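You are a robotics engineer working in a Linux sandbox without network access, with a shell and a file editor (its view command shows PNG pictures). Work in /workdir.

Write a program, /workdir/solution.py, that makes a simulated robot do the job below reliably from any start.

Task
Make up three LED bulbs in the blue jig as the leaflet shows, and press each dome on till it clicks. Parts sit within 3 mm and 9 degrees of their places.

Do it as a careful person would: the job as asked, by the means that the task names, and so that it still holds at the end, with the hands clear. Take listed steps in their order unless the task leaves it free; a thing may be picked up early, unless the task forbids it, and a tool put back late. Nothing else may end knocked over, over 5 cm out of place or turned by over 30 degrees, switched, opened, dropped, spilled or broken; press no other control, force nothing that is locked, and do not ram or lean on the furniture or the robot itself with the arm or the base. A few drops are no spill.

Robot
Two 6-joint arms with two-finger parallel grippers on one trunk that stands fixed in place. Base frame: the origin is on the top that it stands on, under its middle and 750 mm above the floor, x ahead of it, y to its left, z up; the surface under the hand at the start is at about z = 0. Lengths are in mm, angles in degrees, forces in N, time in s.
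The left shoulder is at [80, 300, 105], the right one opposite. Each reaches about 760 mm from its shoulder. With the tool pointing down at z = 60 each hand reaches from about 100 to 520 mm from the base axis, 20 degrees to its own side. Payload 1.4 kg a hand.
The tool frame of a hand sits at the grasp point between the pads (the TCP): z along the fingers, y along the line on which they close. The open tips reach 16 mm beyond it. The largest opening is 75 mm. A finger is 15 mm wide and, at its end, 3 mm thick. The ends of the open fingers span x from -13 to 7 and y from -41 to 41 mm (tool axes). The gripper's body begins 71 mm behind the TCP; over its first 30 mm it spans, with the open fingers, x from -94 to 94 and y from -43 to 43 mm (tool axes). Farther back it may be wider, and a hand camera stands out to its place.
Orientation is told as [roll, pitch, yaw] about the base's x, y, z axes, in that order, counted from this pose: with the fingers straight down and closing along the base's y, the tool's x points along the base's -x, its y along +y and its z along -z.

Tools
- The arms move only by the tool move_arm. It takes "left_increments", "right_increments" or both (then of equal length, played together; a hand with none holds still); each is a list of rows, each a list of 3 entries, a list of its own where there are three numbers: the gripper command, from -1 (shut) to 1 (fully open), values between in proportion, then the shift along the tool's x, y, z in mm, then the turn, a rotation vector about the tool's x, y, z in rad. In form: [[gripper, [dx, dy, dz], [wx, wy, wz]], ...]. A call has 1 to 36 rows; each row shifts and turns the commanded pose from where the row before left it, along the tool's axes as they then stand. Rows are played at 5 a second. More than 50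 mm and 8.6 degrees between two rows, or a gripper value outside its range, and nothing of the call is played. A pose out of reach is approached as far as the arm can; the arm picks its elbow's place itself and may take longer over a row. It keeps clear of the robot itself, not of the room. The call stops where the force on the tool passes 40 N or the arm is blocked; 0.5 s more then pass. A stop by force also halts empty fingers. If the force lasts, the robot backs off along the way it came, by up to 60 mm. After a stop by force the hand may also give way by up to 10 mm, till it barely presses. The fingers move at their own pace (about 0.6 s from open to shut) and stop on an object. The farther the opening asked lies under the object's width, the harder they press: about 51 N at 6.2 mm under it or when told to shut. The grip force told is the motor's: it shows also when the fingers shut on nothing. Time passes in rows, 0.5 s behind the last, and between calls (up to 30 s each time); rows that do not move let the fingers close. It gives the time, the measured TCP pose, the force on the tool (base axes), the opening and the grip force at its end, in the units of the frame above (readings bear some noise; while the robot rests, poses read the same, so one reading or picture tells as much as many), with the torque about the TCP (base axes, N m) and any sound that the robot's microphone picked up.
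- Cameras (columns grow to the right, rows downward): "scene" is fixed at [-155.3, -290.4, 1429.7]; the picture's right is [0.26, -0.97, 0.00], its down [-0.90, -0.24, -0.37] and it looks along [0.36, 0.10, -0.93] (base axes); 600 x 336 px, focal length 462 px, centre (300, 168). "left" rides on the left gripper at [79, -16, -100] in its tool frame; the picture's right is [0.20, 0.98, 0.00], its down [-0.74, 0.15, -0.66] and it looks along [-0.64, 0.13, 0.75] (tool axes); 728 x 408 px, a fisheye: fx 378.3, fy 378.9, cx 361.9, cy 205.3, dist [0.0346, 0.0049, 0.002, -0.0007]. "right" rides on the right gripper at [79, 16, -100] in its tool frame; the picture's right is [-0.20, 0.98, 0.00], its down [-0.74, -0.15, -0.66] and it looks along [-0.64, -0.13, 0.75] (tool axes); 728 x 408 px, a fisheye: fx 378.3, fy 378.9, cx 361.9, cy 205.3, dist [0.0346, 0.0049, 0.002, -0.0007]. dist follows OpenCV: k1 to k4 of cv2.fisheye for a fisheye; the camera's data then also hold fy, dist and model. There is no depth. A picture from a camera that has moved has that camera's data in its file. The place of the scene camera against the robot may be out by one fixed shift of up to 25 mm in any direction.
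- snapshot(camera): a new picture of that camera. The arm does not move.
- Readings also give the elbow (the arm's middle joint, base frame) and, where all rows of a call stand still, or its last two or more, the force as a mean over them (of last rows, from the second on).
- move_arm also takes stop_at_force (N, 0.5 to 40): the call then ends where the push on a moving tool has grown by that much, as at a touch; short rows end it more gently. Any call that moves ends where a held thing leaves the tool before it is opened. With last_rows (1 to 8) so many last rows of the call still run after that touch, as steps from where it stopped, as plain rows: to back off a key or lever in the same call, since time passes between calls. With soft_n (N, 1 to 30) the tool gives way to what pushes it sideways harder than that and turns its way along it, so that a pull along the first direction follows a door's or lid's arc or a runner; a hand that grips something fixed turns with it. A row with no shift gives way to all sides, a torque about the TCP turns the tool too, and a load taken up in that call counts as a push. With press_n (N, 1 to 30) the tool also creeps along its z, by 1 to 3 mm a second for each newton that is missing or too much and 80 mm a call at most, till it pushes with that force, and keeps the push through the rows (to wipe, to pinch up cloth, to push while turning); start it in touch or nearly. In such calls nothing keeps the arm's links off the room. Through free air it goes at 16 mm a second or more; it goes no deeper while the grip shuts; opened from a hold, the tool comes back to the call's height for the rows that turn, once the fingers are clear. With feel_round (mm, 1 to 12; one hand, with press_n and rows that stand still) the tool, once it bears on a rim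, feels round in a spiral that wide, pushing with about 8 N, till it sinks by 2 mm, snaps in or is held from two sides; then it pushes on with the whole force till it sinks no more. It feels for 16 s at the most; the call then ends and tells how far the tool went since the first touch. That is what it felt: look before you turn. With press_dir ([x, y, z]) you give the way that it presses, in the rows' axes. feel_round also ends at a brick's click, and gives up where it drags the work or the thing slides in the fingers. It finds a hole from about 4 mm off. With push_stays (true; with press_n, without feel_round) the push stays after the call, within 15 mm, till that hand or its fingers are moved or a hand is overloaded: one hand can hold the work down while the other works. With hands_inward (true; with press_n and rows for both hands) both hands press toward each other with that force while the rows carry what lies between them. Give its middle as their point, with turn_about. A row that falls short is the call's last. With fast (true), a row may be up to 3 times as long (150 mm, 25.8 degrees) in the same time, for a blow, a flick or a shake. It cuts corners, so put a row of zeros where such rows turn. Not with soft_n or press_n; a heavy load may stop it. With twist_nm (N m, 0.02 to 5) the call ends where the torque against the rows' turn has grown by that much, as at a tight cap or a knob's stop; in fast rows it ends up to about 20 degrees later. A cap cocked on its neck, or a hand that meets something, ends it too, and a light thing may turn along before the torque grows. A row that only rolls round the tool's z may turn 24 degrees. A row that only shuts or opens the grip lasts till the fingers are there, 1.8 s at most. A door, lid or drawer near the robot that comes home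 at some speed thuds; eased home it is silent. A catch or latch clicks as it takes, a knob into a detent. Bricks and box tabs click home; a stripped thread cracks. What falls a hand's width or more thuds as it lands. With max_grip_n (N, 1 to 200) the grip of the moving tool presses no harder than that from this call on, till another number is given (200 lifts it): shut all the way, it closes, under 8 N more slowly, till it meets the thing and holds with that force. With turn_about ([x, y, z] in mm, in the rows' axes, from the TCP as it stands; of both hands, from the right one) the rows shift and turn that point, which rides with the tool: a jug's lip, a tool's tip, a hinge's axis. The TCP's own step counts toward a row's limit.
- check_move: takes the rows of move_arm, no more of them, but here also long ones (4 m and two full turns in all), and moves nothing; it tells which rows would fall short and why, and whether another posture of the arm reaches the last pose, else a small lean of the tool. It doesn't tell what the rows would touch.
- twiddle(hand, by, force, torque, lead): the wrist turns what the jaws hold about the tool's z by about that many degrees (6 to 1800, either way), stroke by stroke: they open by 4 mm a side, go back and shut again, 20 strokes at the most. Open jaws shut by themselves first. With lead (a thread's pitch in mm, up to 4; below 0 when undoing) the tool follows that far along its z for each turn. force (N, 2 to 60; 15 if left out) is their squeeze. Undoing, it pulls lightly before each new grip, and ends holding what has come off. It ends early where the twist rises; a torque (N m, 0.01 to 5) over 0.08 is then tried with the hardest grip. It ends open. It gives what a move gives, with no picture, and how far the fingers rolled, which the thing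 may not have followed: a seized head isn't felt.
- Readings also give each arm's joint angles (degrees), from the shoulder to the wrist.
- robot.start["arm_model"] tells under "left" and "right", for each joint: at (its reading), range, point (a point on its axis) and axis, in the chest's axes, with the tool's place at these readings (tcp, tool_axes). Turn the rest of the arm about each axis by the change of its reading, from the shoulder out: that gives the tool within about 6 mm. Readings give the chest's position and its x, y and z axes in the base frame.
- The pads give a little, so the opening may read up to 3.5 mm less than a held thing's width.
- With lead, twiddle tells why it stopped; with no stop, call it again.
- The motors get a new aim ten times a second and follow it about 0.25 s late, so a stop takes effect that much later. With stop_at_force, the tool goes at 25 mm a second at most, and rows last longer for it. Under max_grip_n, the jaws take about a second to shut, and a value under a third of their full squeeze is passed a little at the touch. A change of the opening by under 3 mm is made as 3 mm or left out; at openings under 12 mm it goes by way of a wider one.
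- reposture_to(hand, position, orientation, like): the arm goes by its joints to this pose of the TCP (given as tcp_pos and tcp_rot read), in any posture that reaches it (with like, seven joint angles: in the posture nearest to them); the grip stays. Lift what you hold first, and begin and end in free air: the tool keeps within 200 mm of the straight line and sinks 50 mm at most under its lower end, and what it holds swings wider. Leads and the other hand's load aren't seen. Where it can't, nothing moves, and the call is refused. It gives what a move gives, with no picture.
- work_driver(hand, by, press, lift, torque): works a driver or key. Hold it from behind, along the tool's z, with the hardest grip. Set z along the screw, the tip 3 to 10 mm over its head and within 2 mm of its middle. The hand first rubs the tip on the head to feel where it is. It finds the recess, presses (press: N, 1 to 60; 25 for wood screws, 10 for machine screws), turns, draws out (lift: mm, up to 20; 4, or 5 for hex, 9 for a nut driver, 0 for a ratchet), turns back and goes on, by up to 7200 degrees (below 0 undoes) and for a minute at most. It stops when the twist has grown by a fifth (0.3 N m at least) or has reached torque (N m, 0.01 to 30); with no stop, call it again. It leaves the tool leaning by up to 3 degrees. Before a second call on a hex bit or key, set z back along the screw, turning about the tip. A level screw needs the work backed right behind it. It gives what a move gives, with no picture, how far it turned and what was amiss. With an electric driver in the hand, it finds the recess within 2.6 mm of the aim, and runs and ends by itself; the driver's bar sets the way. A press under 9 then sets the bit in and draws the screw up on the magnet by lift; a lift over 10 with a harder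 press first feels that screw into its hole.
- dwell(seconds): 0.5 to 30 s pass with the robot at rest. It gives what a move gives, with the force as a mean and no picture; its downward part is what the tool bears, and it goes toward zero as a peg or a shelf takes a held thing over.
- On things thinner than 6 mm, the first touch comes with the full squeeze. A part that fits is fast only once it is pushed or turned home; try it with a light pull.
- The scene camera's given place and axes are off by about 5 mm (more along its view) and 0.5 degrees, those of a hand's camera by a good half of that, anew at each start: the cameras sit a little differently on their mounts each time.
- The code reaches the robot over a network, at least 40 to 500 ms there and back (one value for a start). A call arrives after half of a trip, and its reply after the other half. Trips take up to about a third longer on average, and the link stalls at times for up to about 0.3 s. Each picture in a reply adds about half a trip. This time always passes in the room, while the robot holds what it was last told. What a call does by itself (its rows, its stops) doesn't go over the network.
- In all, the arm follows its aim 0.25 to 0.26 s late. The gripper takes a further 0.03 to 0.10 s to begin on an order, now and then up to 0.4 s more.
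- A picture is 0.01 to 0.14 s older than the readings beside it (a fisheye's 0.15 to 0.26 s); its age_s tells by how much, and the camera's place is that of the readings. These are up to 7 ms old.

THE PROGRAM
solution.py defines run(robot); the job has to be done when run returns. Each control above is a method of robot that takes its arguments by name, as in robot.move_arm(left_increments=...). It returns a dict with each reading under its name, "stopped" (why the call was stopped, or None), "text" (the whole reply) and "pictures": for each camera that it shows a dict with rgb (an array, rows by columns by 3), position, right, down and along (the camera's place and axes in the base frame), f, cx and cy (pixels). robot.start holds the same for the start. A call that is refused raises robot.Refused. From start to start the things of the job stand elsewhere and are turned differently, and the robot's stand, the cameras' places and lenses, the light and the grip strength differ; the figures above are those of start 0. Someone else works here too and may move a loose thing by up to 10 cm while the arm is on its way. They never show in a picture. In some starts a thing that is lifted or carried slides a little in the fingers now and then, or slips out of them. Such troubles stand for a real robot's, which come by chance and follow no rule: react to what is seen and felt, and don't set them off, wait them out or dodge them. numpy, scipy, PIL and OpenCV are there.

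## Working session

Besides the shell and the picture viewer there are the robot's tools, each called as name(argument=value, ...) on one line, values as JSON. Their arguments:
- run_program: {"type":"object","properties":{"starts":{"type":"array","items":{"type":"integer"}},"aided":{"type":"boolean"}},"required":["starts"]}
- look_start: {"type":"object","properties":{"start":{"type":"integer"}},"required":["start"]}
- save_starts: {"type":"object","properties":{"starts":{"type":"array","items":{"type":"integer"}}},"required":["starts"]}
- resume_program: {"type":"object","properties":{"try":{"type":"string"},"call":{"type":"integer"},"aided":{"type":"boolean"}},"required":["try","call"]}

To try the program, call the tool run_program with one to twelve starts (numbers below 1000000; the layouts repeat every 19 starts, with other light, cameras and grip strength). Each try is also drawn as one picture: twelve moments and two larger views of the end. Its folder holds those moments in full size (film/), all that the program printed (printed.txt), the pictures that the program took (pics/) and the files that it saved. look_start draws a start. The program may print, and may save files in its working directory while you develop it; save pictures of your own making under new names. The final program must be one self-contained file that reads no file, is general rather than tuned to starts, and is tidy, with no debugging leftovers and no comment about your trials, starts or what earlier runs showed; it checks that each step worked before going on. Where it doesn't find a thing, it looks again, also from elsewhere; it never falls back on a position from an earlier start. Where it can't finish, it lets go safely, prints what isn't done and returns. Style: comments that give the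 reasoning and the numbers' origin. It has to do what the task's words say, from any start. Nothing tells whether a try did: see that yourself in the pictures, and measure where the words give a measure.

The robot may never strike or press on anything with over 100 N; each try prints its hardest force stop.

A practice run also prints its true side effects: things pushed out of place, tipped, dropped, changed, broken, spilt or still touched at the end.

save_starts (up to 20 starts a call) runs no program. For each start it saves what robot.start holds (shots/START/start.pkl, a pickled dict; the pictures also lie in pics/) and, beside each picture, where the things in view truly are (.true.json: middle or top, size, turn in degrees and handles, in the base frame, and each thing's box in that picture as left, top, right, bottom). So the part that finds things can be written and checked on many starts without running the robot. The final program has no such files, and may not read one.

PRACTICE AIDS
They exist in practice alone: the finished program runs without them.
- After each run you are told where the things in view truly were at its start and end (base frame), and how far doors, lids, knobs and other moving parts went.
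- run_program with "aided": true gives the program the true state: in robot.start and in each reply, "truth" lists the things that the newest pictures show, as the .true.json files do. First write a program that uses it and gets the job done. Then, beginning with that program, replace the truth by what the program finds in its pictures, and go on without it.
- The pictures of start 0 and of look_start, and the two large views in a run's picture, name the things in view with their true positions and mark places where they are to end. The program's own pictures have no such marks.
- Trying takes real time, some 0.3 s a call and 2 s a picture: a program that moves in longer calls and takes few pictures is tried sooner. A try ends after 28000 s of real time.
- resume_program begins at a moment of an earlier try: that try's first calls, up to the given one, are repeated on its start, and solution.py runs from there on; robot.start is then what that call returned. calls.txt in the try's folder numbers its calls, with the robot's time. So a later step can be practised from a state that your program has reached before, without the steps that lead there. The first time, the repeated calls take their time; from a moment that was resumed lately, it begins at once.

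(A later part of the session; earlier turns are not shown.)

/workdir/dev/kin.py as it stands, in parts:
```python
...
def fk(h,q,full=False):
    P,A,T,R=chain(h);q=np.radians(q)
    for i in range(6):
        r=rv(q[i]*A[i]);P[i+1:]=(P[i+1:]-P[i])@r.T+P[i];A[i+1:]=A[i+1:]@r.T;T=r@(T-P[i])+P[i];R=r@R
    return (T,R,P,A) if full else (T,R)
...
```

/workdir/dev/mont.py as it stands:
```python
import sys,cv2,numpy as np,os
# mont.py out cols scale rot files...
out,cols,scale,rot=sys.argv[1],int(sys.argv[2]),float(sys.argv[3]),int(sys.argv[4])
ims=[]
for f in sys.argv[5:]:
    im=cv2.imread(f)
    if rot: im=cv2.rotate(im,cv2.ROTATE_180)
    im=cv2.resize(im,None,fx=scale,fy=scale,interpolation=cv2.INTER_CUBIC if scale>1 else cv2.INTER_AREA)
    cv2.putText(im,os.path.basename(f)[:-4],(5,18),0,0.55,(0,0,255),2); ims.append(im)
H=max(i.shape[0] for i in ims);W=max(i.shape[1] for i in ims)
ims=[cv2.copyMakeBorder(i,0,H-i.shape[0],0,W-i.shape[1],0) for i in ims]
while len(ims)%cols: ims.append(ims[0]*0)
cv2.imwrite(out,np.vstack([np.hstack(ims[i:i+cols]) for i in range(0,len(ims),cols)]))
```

run_program(starts=[1,2,5,6,8,13,16,17], aided=true)

```text
start 1: the program ran to its end; ended at 118 s after 78 calls; force stops 0; side effects: none; picture: runs/006_start1/film.png
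truly, at the start (base frame, mm): bulb housing middle [234.0, 149.0, 45.0], turned 82.0 degrees; green driver board middle [341.0, -63.0, 26.0], turned 9.0 degrees; yellow-dotted lamp plate middle [254.0, -300.0, 26.0], turned -90.0 degrees; bulb housing middle [339.0, 406.0, 20.0], turned -168.0 degrees; green driver board middle [359.0, 230.0, 26.0], turned 106.0 degrees; yellow-dotted lamp plate middle [254.0, -375.0, 26.0], turned -90.0 degrees; bulb housing middle [456.0, 193.0, 45.0], turned -64.0 degrees; green driver board middle [156.0, 270.0, 26.0], turned -175.0 degrees; yellow-dotted lamp plate middle [254.0, -450.0, 26.0], turned -90.0 degrees; opal dome middle [426.0, -179.0, 35.0], turned -16.0 degrees; opal dome middle [338.0, -335.0, 35.0], turned 50.0 degrees; opal dome middle [336.0, -524.0, 35.0], turned 40.0 degrees; bulb job board middle [309.0, -90.0, 19.0], turned -90.0 degrees; blue bulb jig middle [264.0, -90.0, 35.0], turned -90.0 degrees; bulb leaflet middle [577.0, -101.0, 133.0], turned -91.0 degrees
truly, at the end (base frame, mm): bulb housing middle [234.0, 149.0, 45.0], turned 82.0 degrees; green driver board middle [341.0, -63.0, 26.0], turned 9.0 degrees; yellow-dotted lamp plate middle [254.0, -300.0, 26.0], turned -90.0 degrees; bulb housing middle [339.0, 406.0, 20.0], turned -168.0 degrees; green driver board middle [359.0, 230.0, 26.0], turned 106.0 degrees; yellow-dotted lamp plate middle [254.0, -375.0, 26.0], turned -90.0 degrees; bulb housing middle [456.0, 193.0, 45.0], turned -64.0 degrees; green driver board middle [156.0, 270.0, 26.0], turned -175.0 degrees; yellow-dotted lamp plate middle [254.0, -450.0, 26.0], turned -90.0 degrees; opal dome middle [426.0, -179.0, 35.0], turned -16.0 degrees; opal dome middle [338.0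, -335.0, 35.0], turned 50.0 degrees; opal dome middle [336.0, -524.0, 35.0], turned 40.0 degrees; blue bulb jig middle [264.0, -90.0, 35.0], turned -90.0 degrees; bulb job board middle [309.0, -90.0, 19.0], turned -90.0 degrees; bulb leaflet middle [577.0, -101.0, 133.0], turned -91.0 degrees
!! stopped in row 4 (left hand): the arm was blocked (hand on something outside); the commanded pose is now the measured one []
!! stopped in row 3 (left hand): the arm was blocked; the commanded pose is now the measured one []

start 2: the program ran to its end; ended at 109 s after 78 calls; force stops 0; side effects: none; picture: runs/006_start2/film.png
truly, at the start (base frame, mm): bulb housing middle [418.0, 254.0, 45.0], turned 48.0 degrees; green driver board middle [417.0, -48.0, 26.0], turned 34.0 degrees; yellow-dotted lamp plate middle [304.0, -300.0, 26.0], turned -90.0 degrees; bulb housing middle [221.0, 131.0, 45.0], turned -58.0 degrees; green driver board middle [384.0, 163.0, 26.0], turned 160.0 degrees; yellow-dotted lamp plate middle [304.0, -375.0, 26.0], turned -90.0 degrees; bulb housing middle [276.0, 310.0, 45.0], turned 51.0 degrees; green driver board middle [422.0, 375.0, 9.0], turned 33.0 degrees; yellow-dotted lamp plate middle [304.0, -450.0, 26.0], turned -90.0 degrees; opal dome middle [466.0, -142.0, 35.0], turned -99.0 degrees; opal dome middle [376.0, -335.0, 35.0], turned 103.0 degrees; opal dome middle [492.0, -374.0, 35.0], turned -129.0 degrees; bulb job board middle [359.0, -90.0, 19.0], turned -90.0 degrees; blue bulb jig middle [314.0, -90.0, 35.0], turned -90.0 degrees; bulb leaflet middle [621.0, -90.0, 133.0], turned -90.0 degrees; fan job board middle [244.0, -90.0, -187.0], turned -90.0 degrees
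truly, at the end (base frame, mm): bulb housing middle [418.0, 254.0, 45.0], turned 48.0 degrees; green driver board middle [417.0, -48.0, 26.0], turned 34.0 degrees; yellow-dotted lamp plate middle [304.0, -300.0, 26.0], turned -90.0 degrees; bulb housing middle [221.0, 131.0, 45.0], turned -58.0 degrees; green driver board middle [384.0, 163.0, 26.0], turned 160.0 degrees; yellow-dotted lamp plate middle [304.0, -375.0, 26.0], turned -90.0 degrees; bulb housing middle [276.0, 310.0, 45.0], turned 51.0 degrees; green driver board middle [422.0, 375.0, 9.0], turned 33.0 degrees; yellow-dotted lamp plate middle [304.0, -450.0, 26.0], turned -90.0 degrees; opal dome middle [466.0, -142.0, 35.0], turned -99.0 degrees; opal dome middle [376.0, -335.0, 35.0], turned 103.0 degrees; opal dome middle [492.0, -374.0, 35.0], turned -129.0 degrees; blue bulb jig middle [314.0, -90.0, 35.0], turned -90.0 degrees; bulb job board middle [359.0, -90.0, 19.0], turned -90.0 degrees; bulb leaflet middle [621.0, -90.0, 133.0], turned -90.0 degrees; running capacitor middle [114.0, -420.0, -165.0], turned -90.0 degrees
!! stopped in row 8 (left hand): the arm was blocked (forearm on something outside); the commanded pose is now the measured one []
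!! None ['left hand out of reach, approached as far as the arm can']
!! stopped in row 2 (left hand): the arm was blocked (forearm on something outside); the commanded pose is now the measured one ['left hand out of reach, approached as far as the arm can']
!! None ['left hand out of reach, approached as far as the arm can']

start 5: the program ran to its end; ended at 90 s after 78 calls; force stops 0; side effects: none; picture: runs/006_start5/film.png
truly, at the start (base frame, mm): bulb housing middle [229.0, 103.0, 45.0], turned 122.0 degrees; green driver board middle [432.0, -8.0, 26.0], turned 177.0 degrees; yellow-dotted lamp plate middle [304.0, -300.0, 26.0], turned -90.0 degrees; bulb housing middle [398.0, 394.0, 20.0], turned 23.0 degrees; green driver board middle [495.0, 142.0, 26.0], turned -178.0 degrees; yellow-dotted lamp plate middle [304.0, -375.0, 26.0], turned -90.0 degrees; bulb housing middle [261.0, 334.0, 45.0], turned 179.0 degrees; green driver board middle [339.0, 273.0, 26.0], turned 139.0 degrees; yellow-dotted lamp plate middle [304.0, -450.0, 26.0], turned -90.0 degrees; opal dome middle [437.0, -206.0, 35.0], turned -43.0 degrees; opal dome middle [288.0, -546.0, 30.0], turned -177.0 degrees; opal dome middle [430.0, -380.0, 35.0], turned -29.0 degrees; bulb job board middle [359.0, -90.0, 19.0], turned -90.0 degrees; blue bulb jig middle [314.0, -90.0, 35.0], turned -90.0 degrees; bulb leaflet middle [625.0, -43.0, 133.0], turned -90.0 degrees
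truly, at the end (base frame, mm): bulb housing middle [229.0, 103.0, 45.0], turned 122.0 degrees; green driver board middle [432.0, -8.0, 26.0], turned 177.0 degrees; yellow-dotted lamp plate middle [304.0, -300.0, 26.0], turned -90.0 degrees; bulb housing middle [398.0, 394.0, 20.0], turned 23.0 degrees; green driver board middle [495.0, 142.0, 26.0], turned -178.0 degrees; yellow-dotted lamp plate middle [304.0, -375.0, 26.0], turned -90.0 degrees; bulb housing middle [261.0, 334.0, 45.0], turned 179.0 degrees; green driver board middle [339.0, 273.0, 26.0], turned 139.0 degrees; yellow-dotted lamp plate middle [304.0, -450.0, 26.0], turned -90.0 degrees; opal dome middle [437.0, -206.0, 35.0], turned -43.0 degrees; opal dome middle [288.0, -546.0, 30.0], turned -177.0 degrees; opal dome middle [430.0, -380.0, 35.0], turned -29.0 degrees; blue bulb jig middle [314.0, -90.0, 35.0], turned -90.0 degrees; bulb job board middle [359.0, -90.0, 19.0], turned -90.0 degrees; bulb leaflet middle [625.0, -43.0, 133.0], turned -90.0 degrees
!! stopped in row 8 (left hand): the arm was blocked (forearm on something outside); the commanded pose is now the measured one []
!! stopped in row 4 (left hand): the arm was blocked; the commanded pose is now the measured one []
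!! stopped in row 3 (left hand): the arm was blocked; the commanded pose is now the measured one []

start 6: the program ran to its end; ended at 99 s after 78 calls; force stops 0; side effects: none; picture: runs/006_start6/film.png
truly, at the start (base frame, mm): bulb housing middle [234.0, 38.0, 45.0], turned 91.0 degrees; green driver board middle [465.0, -236.0, 26.0], turned -112.0 degrees; yellow-dotted lamp plate middle [304.0, -400.0, 26.0], turned -90.0 degrees; bulb housing middle [458.0, 221.0, 45.0], turned -110.0 degrees; green driver board middle [430.0, 79.0, 26.0], turned 86.0 degrees; yellow-dotted lamp plate middle [304.0, -475.0, 26.0], turned -90.0 degrees; bulb housing middle [306.0, 265.0, 33.0], turned 53.0 degrees; green driver board middle [458.0, 134.0, 26.0], turned -149.0 degrees; yellow-dotted lamp plate middle [304.0, -550.0, 26.0], turned -90.0 degrees; opal dome middle [420.0, -343.0, 35.0], turned -151.0 degrees; opal dome middle [325.0, -645.0, 30.0], turned 126.0 degrees; opal dome middle [218.0, -504.0, 35.0], turned 39.0 degrees; bulb job board middle [359.0, -190.0, 19.0], turned -90.0 degrees; blue bulb jig middle [314.0, -190.0, 35.0], turned -90.0 degrees; bulb leaflet middle [626.0, -201.0, 133.0], turned -91.0 degrees
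truly, at the end (base frame, mm): bulb housing middle [234.0, 38.0, 45.0], turned 91.0 degrees; green driver board middle [465.0, -236.0, 26.0], turned -112.0 degrees; yellow-dotted lamp plate middle [304.0, -400.0, 26.0], turned -90.0 degrees; bulb housing middle [458.0, 221.0, 45.0], turned -110.0 degrees; green driver board middle [430.0, 79.0, 26.0], turned 86.0 degrees; yellow-dotted lamp plate middle [304.0, -475.0, 26.0], turned -90.0 degrees; bulb housing middle [306.0, 265.0, 33.0], turned 53.0 degrees; green driver board middle [458.0, 134.0, 26.0], turned -149.0 degrees; yellow-dotted lamp plate middle [304.0, -550.0, 26.0], turned -90.0 degrees; opal dome middle [420.0, -343.0, 35.0], turned -151.0 degrees; opal dome middle [325.0, -645.0, 30.0], turned 126.0 degrees; opal dome middle [218.0, -504.0, 35.0], turned 39.0 degrees; blue bulb jig middle [314.0, -190.0, 35.0], turned -90.0 degrees; bulb job board middle [359.0, -190.0, 19.0], turned -90.0 degrees; bulb leaflet middle [626.0, -201.0, 133.0], turned -91.0 degrees
!! stopped in row 5 (left hand): the arm was blocked (hand on something outside); the commanded pose is now the measured one []
!! stopped in row 3 (left hand): the arm was blocked; the commanded pose is now the measured one ['left hand out of reach, approached as far as the arm can']
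!! stopped in row 3 (left hand): the arm was blocked (forearm on something outside); the commanded pose is now the measured one ['left hand out of reach, approached as far as the arm can']
!! None ['left hand out of reach, approached as far as the arm can']
!! None ['left hand out of reach, approached as far as the arm can']
!! None ['left hand out of reach, approached as far as the arm can']
!! None ['left hand out of reach, approached as far as the arm can']
!! None ['left hand out of reach, approached as far as the arm can']

start 8: the program ran to its end; ended at 78 s after 78 calls; force stops 0; side effects: none; picture: runs/006_start8/film.png
truly, at the start (base frame, mm): bulb housing middle [388.0, 155.0, 45.0], turned -169.0 degrees; green driver board middle [415.0, -19.0, 26.0], turned 165.0 degrees; yellow-dotted lamp plate middle [304.0, -400.0, 26.0], turned -90.0 degrees; bulb housing middle [474.0, 119.0, 45.0], turned -157.0 degrees; green driver board middle [423.0, 46.0, 26.0], turned -82.0 degrees; yellow-dotted lamp plate middle [304.0, -475.0, 26.0], turned -90.0 degrees; bulb housing middle [268.0, 77.0, 45.0], turned 132.0 degrees; green driver board middle [316.0, 264.0, 19.0], turned 138.0 degrees; yellow-dotted lamp plate middle [304.0, -550.0, 26.0], turned -90.0 degrees; opal dome middle [417.0, -202.0, 35.0], turned 1.0 degrees; opal dome middle [366.0, -650.0, 29.0], turned -95.0 degrees; opal dome middle [487.0, -602.0, 35.0], turned 57.0 degrees; blue bulb jig middle [314.0, -190.0, 35.0], turned -90.0 degrees; bulb job board middle [359.0, -190.0, 19.0], turned -90.0 degrees; new armature middle [219.0, -910.0, 78.0], turned -90.0 degrees; wooden armature block middle [219.0, -910.0, 12.0], turned -90.0 degrees
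truly, at the end (base frame, mm): bulb housing middle [388.0, 155.0, 45.0], turned -169.0 degrees; green driver board middle [415.0, -19.0, 26.0], turned 165.0 degrees; yellow-dotted lamp plate middle [304.0, -400.0, 26.0], turned -90.0 degrees; bulb housing middle [474.0, 119.0, 45.0], turned -157.0 degrees; green driver board middle [423.0, 46.0, 26.0], turned -82.0 degrees; yellow-dotted lamp plate middle [304.0, -475.0, 26.0], turned -90.0 degrees; bulb housing middle [268.0, 77.0, 45.0], turned 132.0 degrees; green driver board middle [316.0, 264.0, 19.0], turned 138.0 degrees; yellow-dotted lamp plate middle [304.0, -550.0, 26.0], turned -90.0 degrees; opal dome middle [417.0, -202.0, 35.0], turned 1.0 degrees; opal dome middle [366.0, -650.0, 29.0], turned -95.0 degrees; opal dome middle [487.0, -602.0, 35.0], turned 57.0 degrees; blue bulb jig middle [314.0, -190.0, 35.0], turned -90.0 degrees; bulb job board middle [359.0, -190.0, 19.0], turned -90.0 degrees; bulb leaflet middle [630.0, -205.0, 133.0], turned -89.0 degrees
!! stopped in row 4 (left hand): the arm was blocked (forearm on something outside); the commanded pose is now the measured one []
!! None ['left hand out of reach, approached as far as the arm can']
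!! None ['left hand out of reach, approached as far as the arm can']
!! None ['left hand out of reach, approached as far as the arm can']
!! None ['left hand out of reach, approached as far as the arm can']
!! None ['left hand out of reach, approached as far as the arm can']
!! None ['left hand out of reach, approached as far as the arm can']
!! None ['left hand out of reach, approached as far as the arm can']
!! None ['left hand out of reach, approached as far as the arm can']
!! None ['left hand out of reach, approached as far as the arm can']
!! None ['left hand out of reach, approached as far as the arm can']

start 13: the program ran to its end; ended at 99 s after 78 calls; force stops 0; side effects: none; picture: runs/006_start13/film.png
truly, at the start (base frame, mm): bulb housing middle [392.0, 87.0, 45.0], turned 99.0 degrees; green driver board middle [444.0, -162.0, 26.0], turned -61.0 degrees; yellow-dotted lamp plate middle [304.0, -400.0, 26.0], turned -90.0 degrees; bulb housing middle [478.0, 119.0, 45.0], turned 169.0 degrees; green driver board middle [177.0, 152.0, 9.0], turned 122.0 degrees; yellow-dotted lamp plate middle [304.0, -475.0, 26.0], turned -90.0 degrees; bulb housing middle [278.0, 133.0, 45.0], turned 75.0 degrees; green driver board middle [461.0, 203.0, 26.0], turned -145.0 degrees; yellow-dotted lamp plate middle [304.0, -550.0, 26.0], turned -90.0 degrees; opal dome middle [409.0, -251.0, 35.0], turned -52.0 degrees; opal dome middle [350.0, -627.0, 35.0], turned 175.0 degrees; opal dome middle [489.0, -531.0, 35.0], turned 111.0 degrees; bulb job board middle [359.0, -190.0, 19.0], turned -90.0 degrees; blue bulb jig middle [314.0, -190.0, 35.0], turned -90.0 degrees; bulb leaflet middle [628.0, -158.0, 133.0], turned -90.0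 degrees; fan job board middle [244.0, -190.0, -187.0], turned -90.0 degrees
truly, at the end (base frame, mm): bulb housing middle [392.0, 87.0, 45.0], turned 99.0 degrees; green driver board middle [444.0, -162.0, 26.0], turned -61.0 degrees; yellow-dotted lamp plate middle [304.0, -400.0, 26.0], turned -90.0 degrees; bulb housing middle [478.0, 119.0, 45.0], turned 169.0 degrees; green driver board middle [177.0, 152.0, 9.0], turned 122.0 degrees; yellow-dotted lamp plate middle [304.0, -475.0, 26.0], turned -90.0 degrees; bulb housing middle [278.0, 133.0, 45.0], turned 75.0 degrees; green driver board middle [461.0, 203.0, 26.0], turned -145.0 degrees; yellow-dotted lamp plate middle [304.0, -550.0, 26.0], turned -90.0 degrees; opal dome middle [409.0, -251.0, 35.0], turned -52.0 degrees; opal dome middle [350.0, -627.0, 35.0], turned 175.0 degrees; opal dome middle [489.0, -531.0, 35.0], turned 111.0 degrees; blue bulb jig middle [314.0, -190.0, 35.0], turned -90.0 degrees; bulb job board middle [359.0, -190.0, 19.0], turned -90.0 degrees; bulb leaflet middle [628.0, -158.0, 133.0], turned -90.0 degrees; wound stator middle [154.0, -395.0, -121.0], turned -70.0 degrees
!! stopped in row 5 (left hand): the arm was blocked (forearm on something outside); the commanded pose is now the measured one []
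!! None ['left hand out of reach, approached as far as the arm can']
!! stopped in row 2 (left hand): the arm was blocked (forearm on something outside); the commanded pose is now the measured one ['left hand out of reach, approached as far as the arm can']
!! None ['left hand out of reach, approached as far as the arm can']
!! None ['left hand out of reach, approached as far as the arm can']
!! None ['left hand out of reach, approached as far as the arm can']
!! None ['left hand out of reach, approached as far as the arm can']

start 16: the program ran to its end; ended at 93 s after 78 calls; force stops 0; side effects: none; picture: runs/006_start16/film.png
truly, at the start (base frame, mm): bulb housing middle [215.0, 110.0, 45.0], turned 116.0 degrees; green driver board middle [454.0, -183.0, 26.0], turned -174.0 degrees; yellow-dotted lamp plate middle [304.0, -400.0, 26.0], turned -90.0 degrees; bulb housing middle [226.0, 283.0, 20.0], turned -166.0 degrees; green driver board middle [374.0, 218.0, 26.0], turned 180.0 degrees; yellow-dotted lamp plate middle [304.0, -475.0, 26.0], turned -90.0 degrees; bulb housing middle [210.0, -7.0, 45.0], turned -40.0 degrees; green driver board middle [485.0, 139.0, 26.0], turned 163.0 degrees; yellow-dotted lamp plate middle [304.0, -550.0, 26.0], turned -90.0 degrees; opal dome middle [456.0, -312.0, 35.0], turned -169.0 degrees; opal dome middle [212.0, -306.0, 35.0], turned 75.0 degrees; opal dome middle [211.0, -439.0, 35.0], turned 167.0 degrees; bulb job board middle [359.0, -190.0, 19.0], turned -90.0 degrees; blue bulb jig middle [314.0, -190.0, 35.0], turned -90.0 degrees; bulb leaflet middle [626.0, -234.0, 133.0], turned -89.0 degrees
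truly, at the end (base frame, mm): bulb housing middle [215.0, 110.0, 45.0], turned 116.0 degrees; green driver board middle [454.0, -183.0, 26.0], turned -174.0 degrees; yellow-dotted lamp plate middle [304.0, -400.0, 26.0], turned -90.0 degrees; bulb housing middle [226.0, 283.0, 20.0], turned -166.0 degrees; green driver board middle [374.0, 218.0, 26.0], turned 180.0 degrees; yellow-dotted lamp plate middle [304.0, -475.0, 26.0], turned -90.0 degrees; bulb housing middle [210.0, -7.0, 45.0], turned -40.0 degrees; green driver board middle [485.0, 139.0, 26.0], turned 163.0 degrees; yellow-dotted lamp plate middle [304.0, -550.0, 26.0], turned -90.0 degrees; opal dome middle [456.0, -312.0, 35.0], turned -169.0 degrees; opal dome middle [212.0, -306.0, 35.0], turned 75.0 degrees; opal dome middle [211.0, -439.0, 35.0], turned 167.0 degrees; blue bulb jig middle [314.0, -190.0, 35.0], turned -90.0 degrees; bulb job board middle [359.0, -190.0, 19.0], turned -90.0 degrees; bulb leaflet middle [626.0, -234.0, 133.0], turned -89.0 degrees
!! stopped in row 5 (left hand): the arm was blocked (forearm on something outside); the commanded pose is now the measured one []
!! None ['left hand out of reach, approached as far as the arm can']
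!! None ['left hand out of reach, approached as far as the arm can']
!! None ['left hand out of reach, approached as far as the arm can']
!! None ['left hand out of reach, approached as far as the arm can']
!! None ['left hand out of reach, approached as far as the arm can']
!! None ['left hand out of reach, approached as far as the arm can']
!! None ['left hand out of reach, approached as far as the arm can']

start 17: the program ran to its end; ended at 133 s after 78 calls; force stops 0; side effects: none; picture: runs/006_start17/film.png
truly, at the start (base frame, mm): bulb housing middle [164.0, 63.0, 45.0], turned -64.0 degrees; green driver board middle [389.0, 191.0, 26.0], turned -45.0 degrees; yellow-dotted lamp plate middle [254.0, -200.0, 26.0], turned -90.0 degrees; bulb housing middle [177.0, 224.0, 45.0], turned 178.0 degrees; green driver board middle [346.0, 248.0, 26.0], turned -29.0 degrees; yellow-dotted lamp plate middle [254.0, -275.0, 26.0], turned -90.0 degrees; bulb housing middle [333.0, 465.0, 33.0], turned 167.0 degrees; green driver board middle [252.0, 448.0, 26.0], turned 16.0 degrees; yellow-dotted lamp plate middle [254.0, -350.0, 26.0], turned -90.0 degrees; opal dome middle [371.0, -57.0, 35.0], turned -172.0 degrees; opal dome middle [282.0, -423.0, 35.0], turned -102.0 degrees; bulb job board middle [309.0, 10.0, 19.0], turned -90.0 degrees; bulb leaflet middle [582.0, 22.0, 133.0], turned -91.0 degrees; blue bulb jig middle [264.0, 10.0, 35.0], turned -90.0 degrees
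truly, at the end (base frame, mm): bulb housing middle [164.0, 63.0, 45.0], turned -64.0 degrees; green driver board middle [389.0, 191.0, 26.0], turned -45.0 degrees; yellow-dotted lamp plate middle [254.0, -200.0, 26.0], turned -90.0 degrees; bulb housing middle [177.0, 224.0, 45.0], turned 178.0 degrees; green driver board middle [346.0, 248.0, 26.0], turned -29.0 degrees; yellow-dotted lamp plate middle [254.0, -275.0, 26.0], turned -90.0 degrees; bulb housing middle [333.0, 465.0, 33.0], turned 167.0 degrees; green driver board middle [252.0, 448.0, 26.0], turned 16.0 degrees; yellow-dotted lamp plate middle [254.0, -350.0, 26.0], turned -90.0 degrees; opal dome middle [371.0, -57.0, 35.0], turned -172.0 degrees; opal dome middle [282.0, -423.0, 35.0], turned -102.0 degrees; opal dome middle [178.0, -238.0, 35.0], turned -169.0 degrees; blue bulb jig middle [264.0, 10.0, 35.0], turned -90.0 degrees; bulb job board middle [309.0, 10.0, 19.0], turned -90.0 degrees; bulb leaflet middle [582.0, 22.0, 133.0], turned -91.0 degrees
```

```bash
cd /workdir; python3 -c "
import pickle,numpy as np,sys
sys.path.insert(0,'dev')
from kin import *
np.set_printoptions(precision=0,suppress=True,linewidth=200)
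for s in (1,2,5,6,8,13,16,17):
    L=pickle.load(open(f'runs/006_start{s}/log.pkl','rb'))
    for i,e in enumerate(L):
        r=e['read']
        if r['stopped'] and 'on something' in r['stopped']:
            q=np.array(r['left_joint angles'])[[0,1,3,4,5,6]];T,R,P,A=fk('left',q,True)
            print(s,i,r['stopped'][20:75],T,q,'J4',P[3],'W',P[4],r['left_contact_force'])
"; R=runs/006_start; python3 dev/mont.py v/a.png 3 1 0 ${R}8/film/0[5-9]* ${R}17/film/07*
```

```text
1 21 ft hand): the arm was blocked (hand on something outsid [385. 454. 164.] [-30.  20.  72.  78.  79.  -4.] J4 [369. 479. 406.] W [381. 486. 333.] [-0.2, -2.5, -0.4]
2 20 ft hand): the arm was blocked (forearm on something out [375. 436. 172.] [-28.  23.  66.  87.  80.   0.] J4 [383. 475. 413.] W [388. 478. 339.] [1.5, 0.0, 1.2]
2 22 ft hand): the arm was blocked (forearm on something out [326. 436. 174.] [-31.  16.  76.  88.  83.  -2.] J4 [349. 473. 414.] W [350. 474. 340.] [0.3, -0.5, 0.8]
5 20 ft hand): the arm was blocked (forearm on something out [381. 452. 166.] [-29.  24.  66.  84.  82.  -0.] J4 [384. 480. 409.] W [392. 484. 335.] [0.1, -1.0, 1.5]
6 20 ft hand): the arm was blocked (hand on something outsid [349. 352. 164.] [-17.  15.  79.  86.  78.  -1.] J4 [384. 397. 401.] W [383. 396. 327.] [-0.1, -1.4, 1.3]
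6 22 ft hand): the arm was blocked (forearm on something out [331. 355. 162.] [-17.  12.  84.  86.  80.  -2.] J4 [371. 396. 398.] W [369. 395. 324.] [-2.9, -1.1, -1.6]
8 20 ft hand): the arm was blocked (forearm on something out [349. 357. 163.] [-16.  14.  80.  85.  80.  -2.] J4 [381. 394. 402.] W [382. 394. 328.] [-0.3, -1.0, -0.7]
13 20 ft hand): the arm was blocked (forearm on something out [346. 360. 169.] [-18.  16.  77.  89.  80.  -1.] J4 [386. 403. 405.] W [384. 402. 331.] [0.0, -2.2, 0.1]
13 22 ft hand): the arm was blocked (forearm on something out [337. 364. 164.] [-18.  14.  81.  87.  81.  -2.] J4 [376. 402. 402.] W [375. 401. 328.] [-3.8, -2.0, -1.9]
16 20 ft hand): the arm was blocked (forearm on something out [348. 354. 170.] [-17.  15.  78.  88.  78.  -1.] J4 [383. 400. 406.] W [382. 400. 332.] [0.6, -1.4, -0.2]
```

View /workdir/v/a.png

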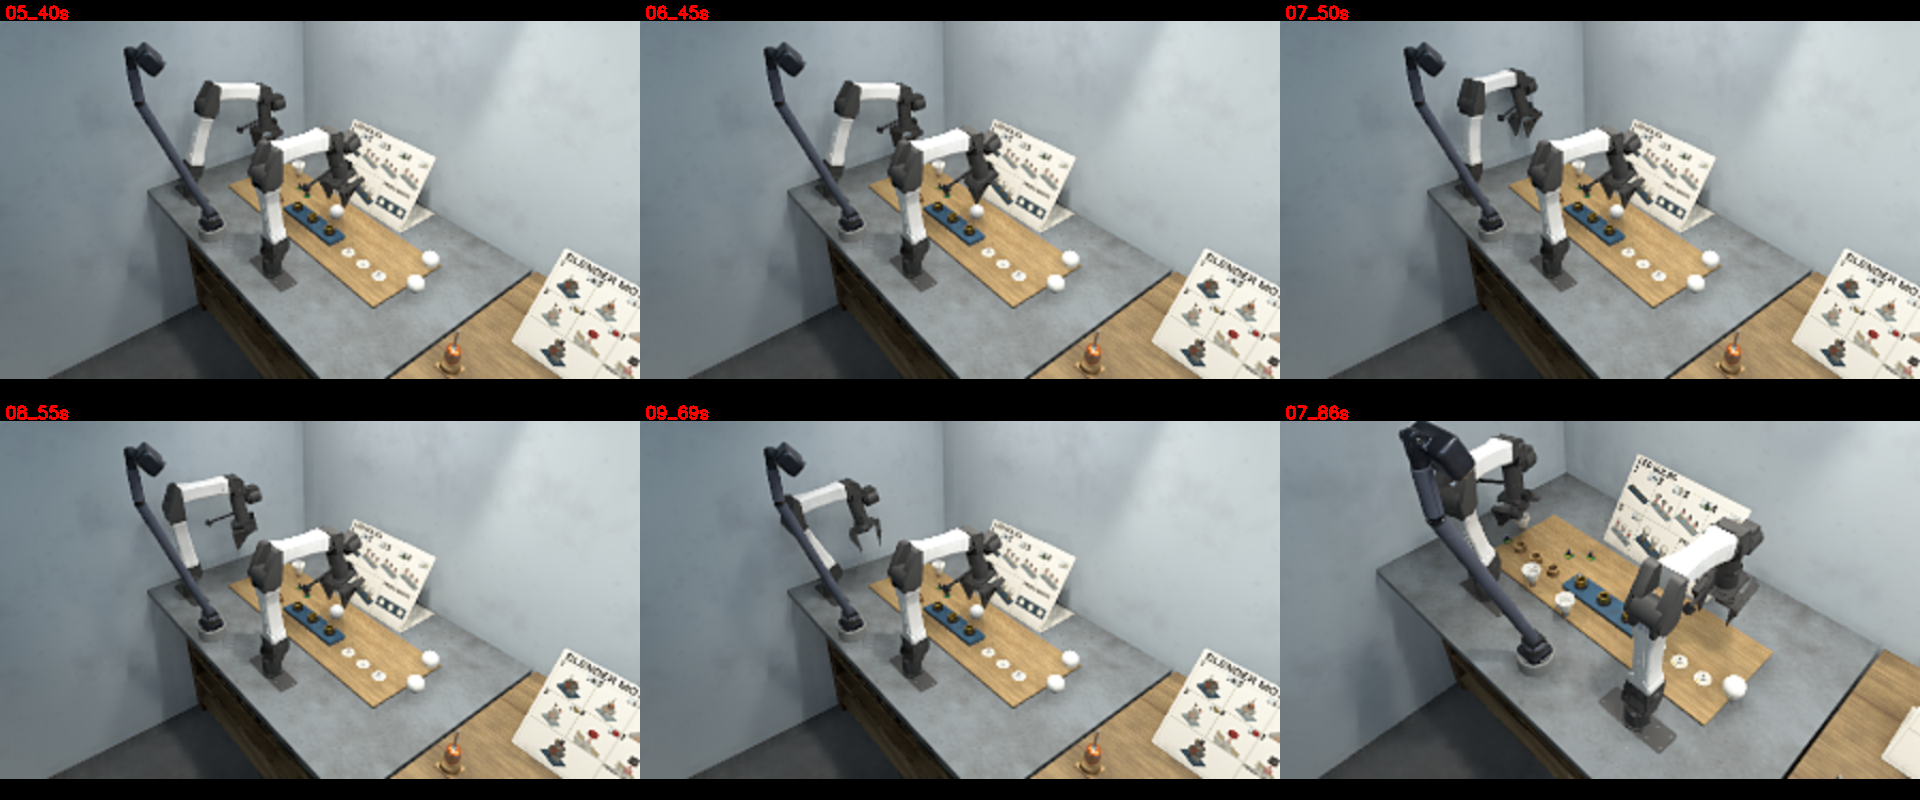

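```bash
cd /workdir
python3 -c "
import pickle,cv2
for s in (1,2,5,6,8,13,16,17):
    L=pickle.load(open(f'runs/006_start{s}/log.pkl','rb'))
    for i,e in enumerate(L):
        cv2.imwrite(f'v/d/s{s}_{i:02d}.png',e['pic']['rgb'][:,:,::-1])
    print(s,[(e['pic']['f'],e['pic']['fy'],e['pic']['cx'],e['pic']['cy']) for e in (L[0],L[-1])],L[0]['pic']['dist'],[e['read'][e['cam']+'_finger_gap'] for e in L if e['name']=='grip'])
"; python3 dev/mont.py v/a.png 3 0.85 1 v/d/s1_1[567].png v/d/s17_3[456].png v/d/s{2,5,6,8,13,16}_13.png
```

```text
1 [(378.3, 378.9, 361.9, 205.3), (378.3, 378.9, 361.9, 205.3)] [ 0.0346  0.0049  0.002  -0.0007] [38.0, 15.0, 0.0, 75.0, 38.0, 15.0, 0.0, 75.0]
2 [(378.3, 378.9, 361.9, 205.3), (378.3, 378.9, 361.9, 205.3)] [ 0.0346  0.0049  0.002  -0.0007] [38.0, 14.9, 0.0, 75.0, 38.0, 14.9, 0.0, 75.0]
5 [(378.3, 378.9, 361.9, 205.3), (378.3, 378.9, 361.9, 205.3)] [ 0.0346  0.0049  0.002  -0.0007] [38.1, 15.0, 0.0, 74.9, 38.1, 15.0, 0.0, 74.9]
6 [(378.3, 378.9, 361.9, 205.3), (378.3, 378.9, 361.9, 205.3)] [ 0.0346  0.0049  0.002  -0.0007] [38.0, 15.0, 0.0, 75.0, 38.0, 15.0, 0.0, 74.9]
8 [(378.3, 378.9, 361.9, 205.3), (378.3, 378.9, 361.9, 205.3)] [ 0.0346  0.0049  0.002  -0.0007] [38.0, 14.9, 0.0, 74.9, 38.0, 14.9, 0.0, 74.9]
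13 [(378.3, 378.9, 361.9, 205.3), (378.3, 378.9, 361.9, 205.3)] [ 0.0346  0.0049  0.002  -0.0007] [38.2, 15.1, 0.0, 74.5, 38.2, 15.1, 0.0, 74.9]
16 [(378.3, 378.9, 361.9, 205.3), (378.3, 378.9, 361.9, 205.3)] [ 0.0346  0.0049  0.002  -0.0007] [38.0, 14.9, 0.0, 74.6, 38.0, 14.9, 0.0, 74.9]
17 [(378.3, 378.9, 361.9, 205.3), (378.3, 378.9, 361.9, 205.3)] [ 0.0346  0.0049  0.002  -0.0007] [38.0, 15.0, 0.0, 75.0, 38.0, 15.0, 0.0, 75.0]
```

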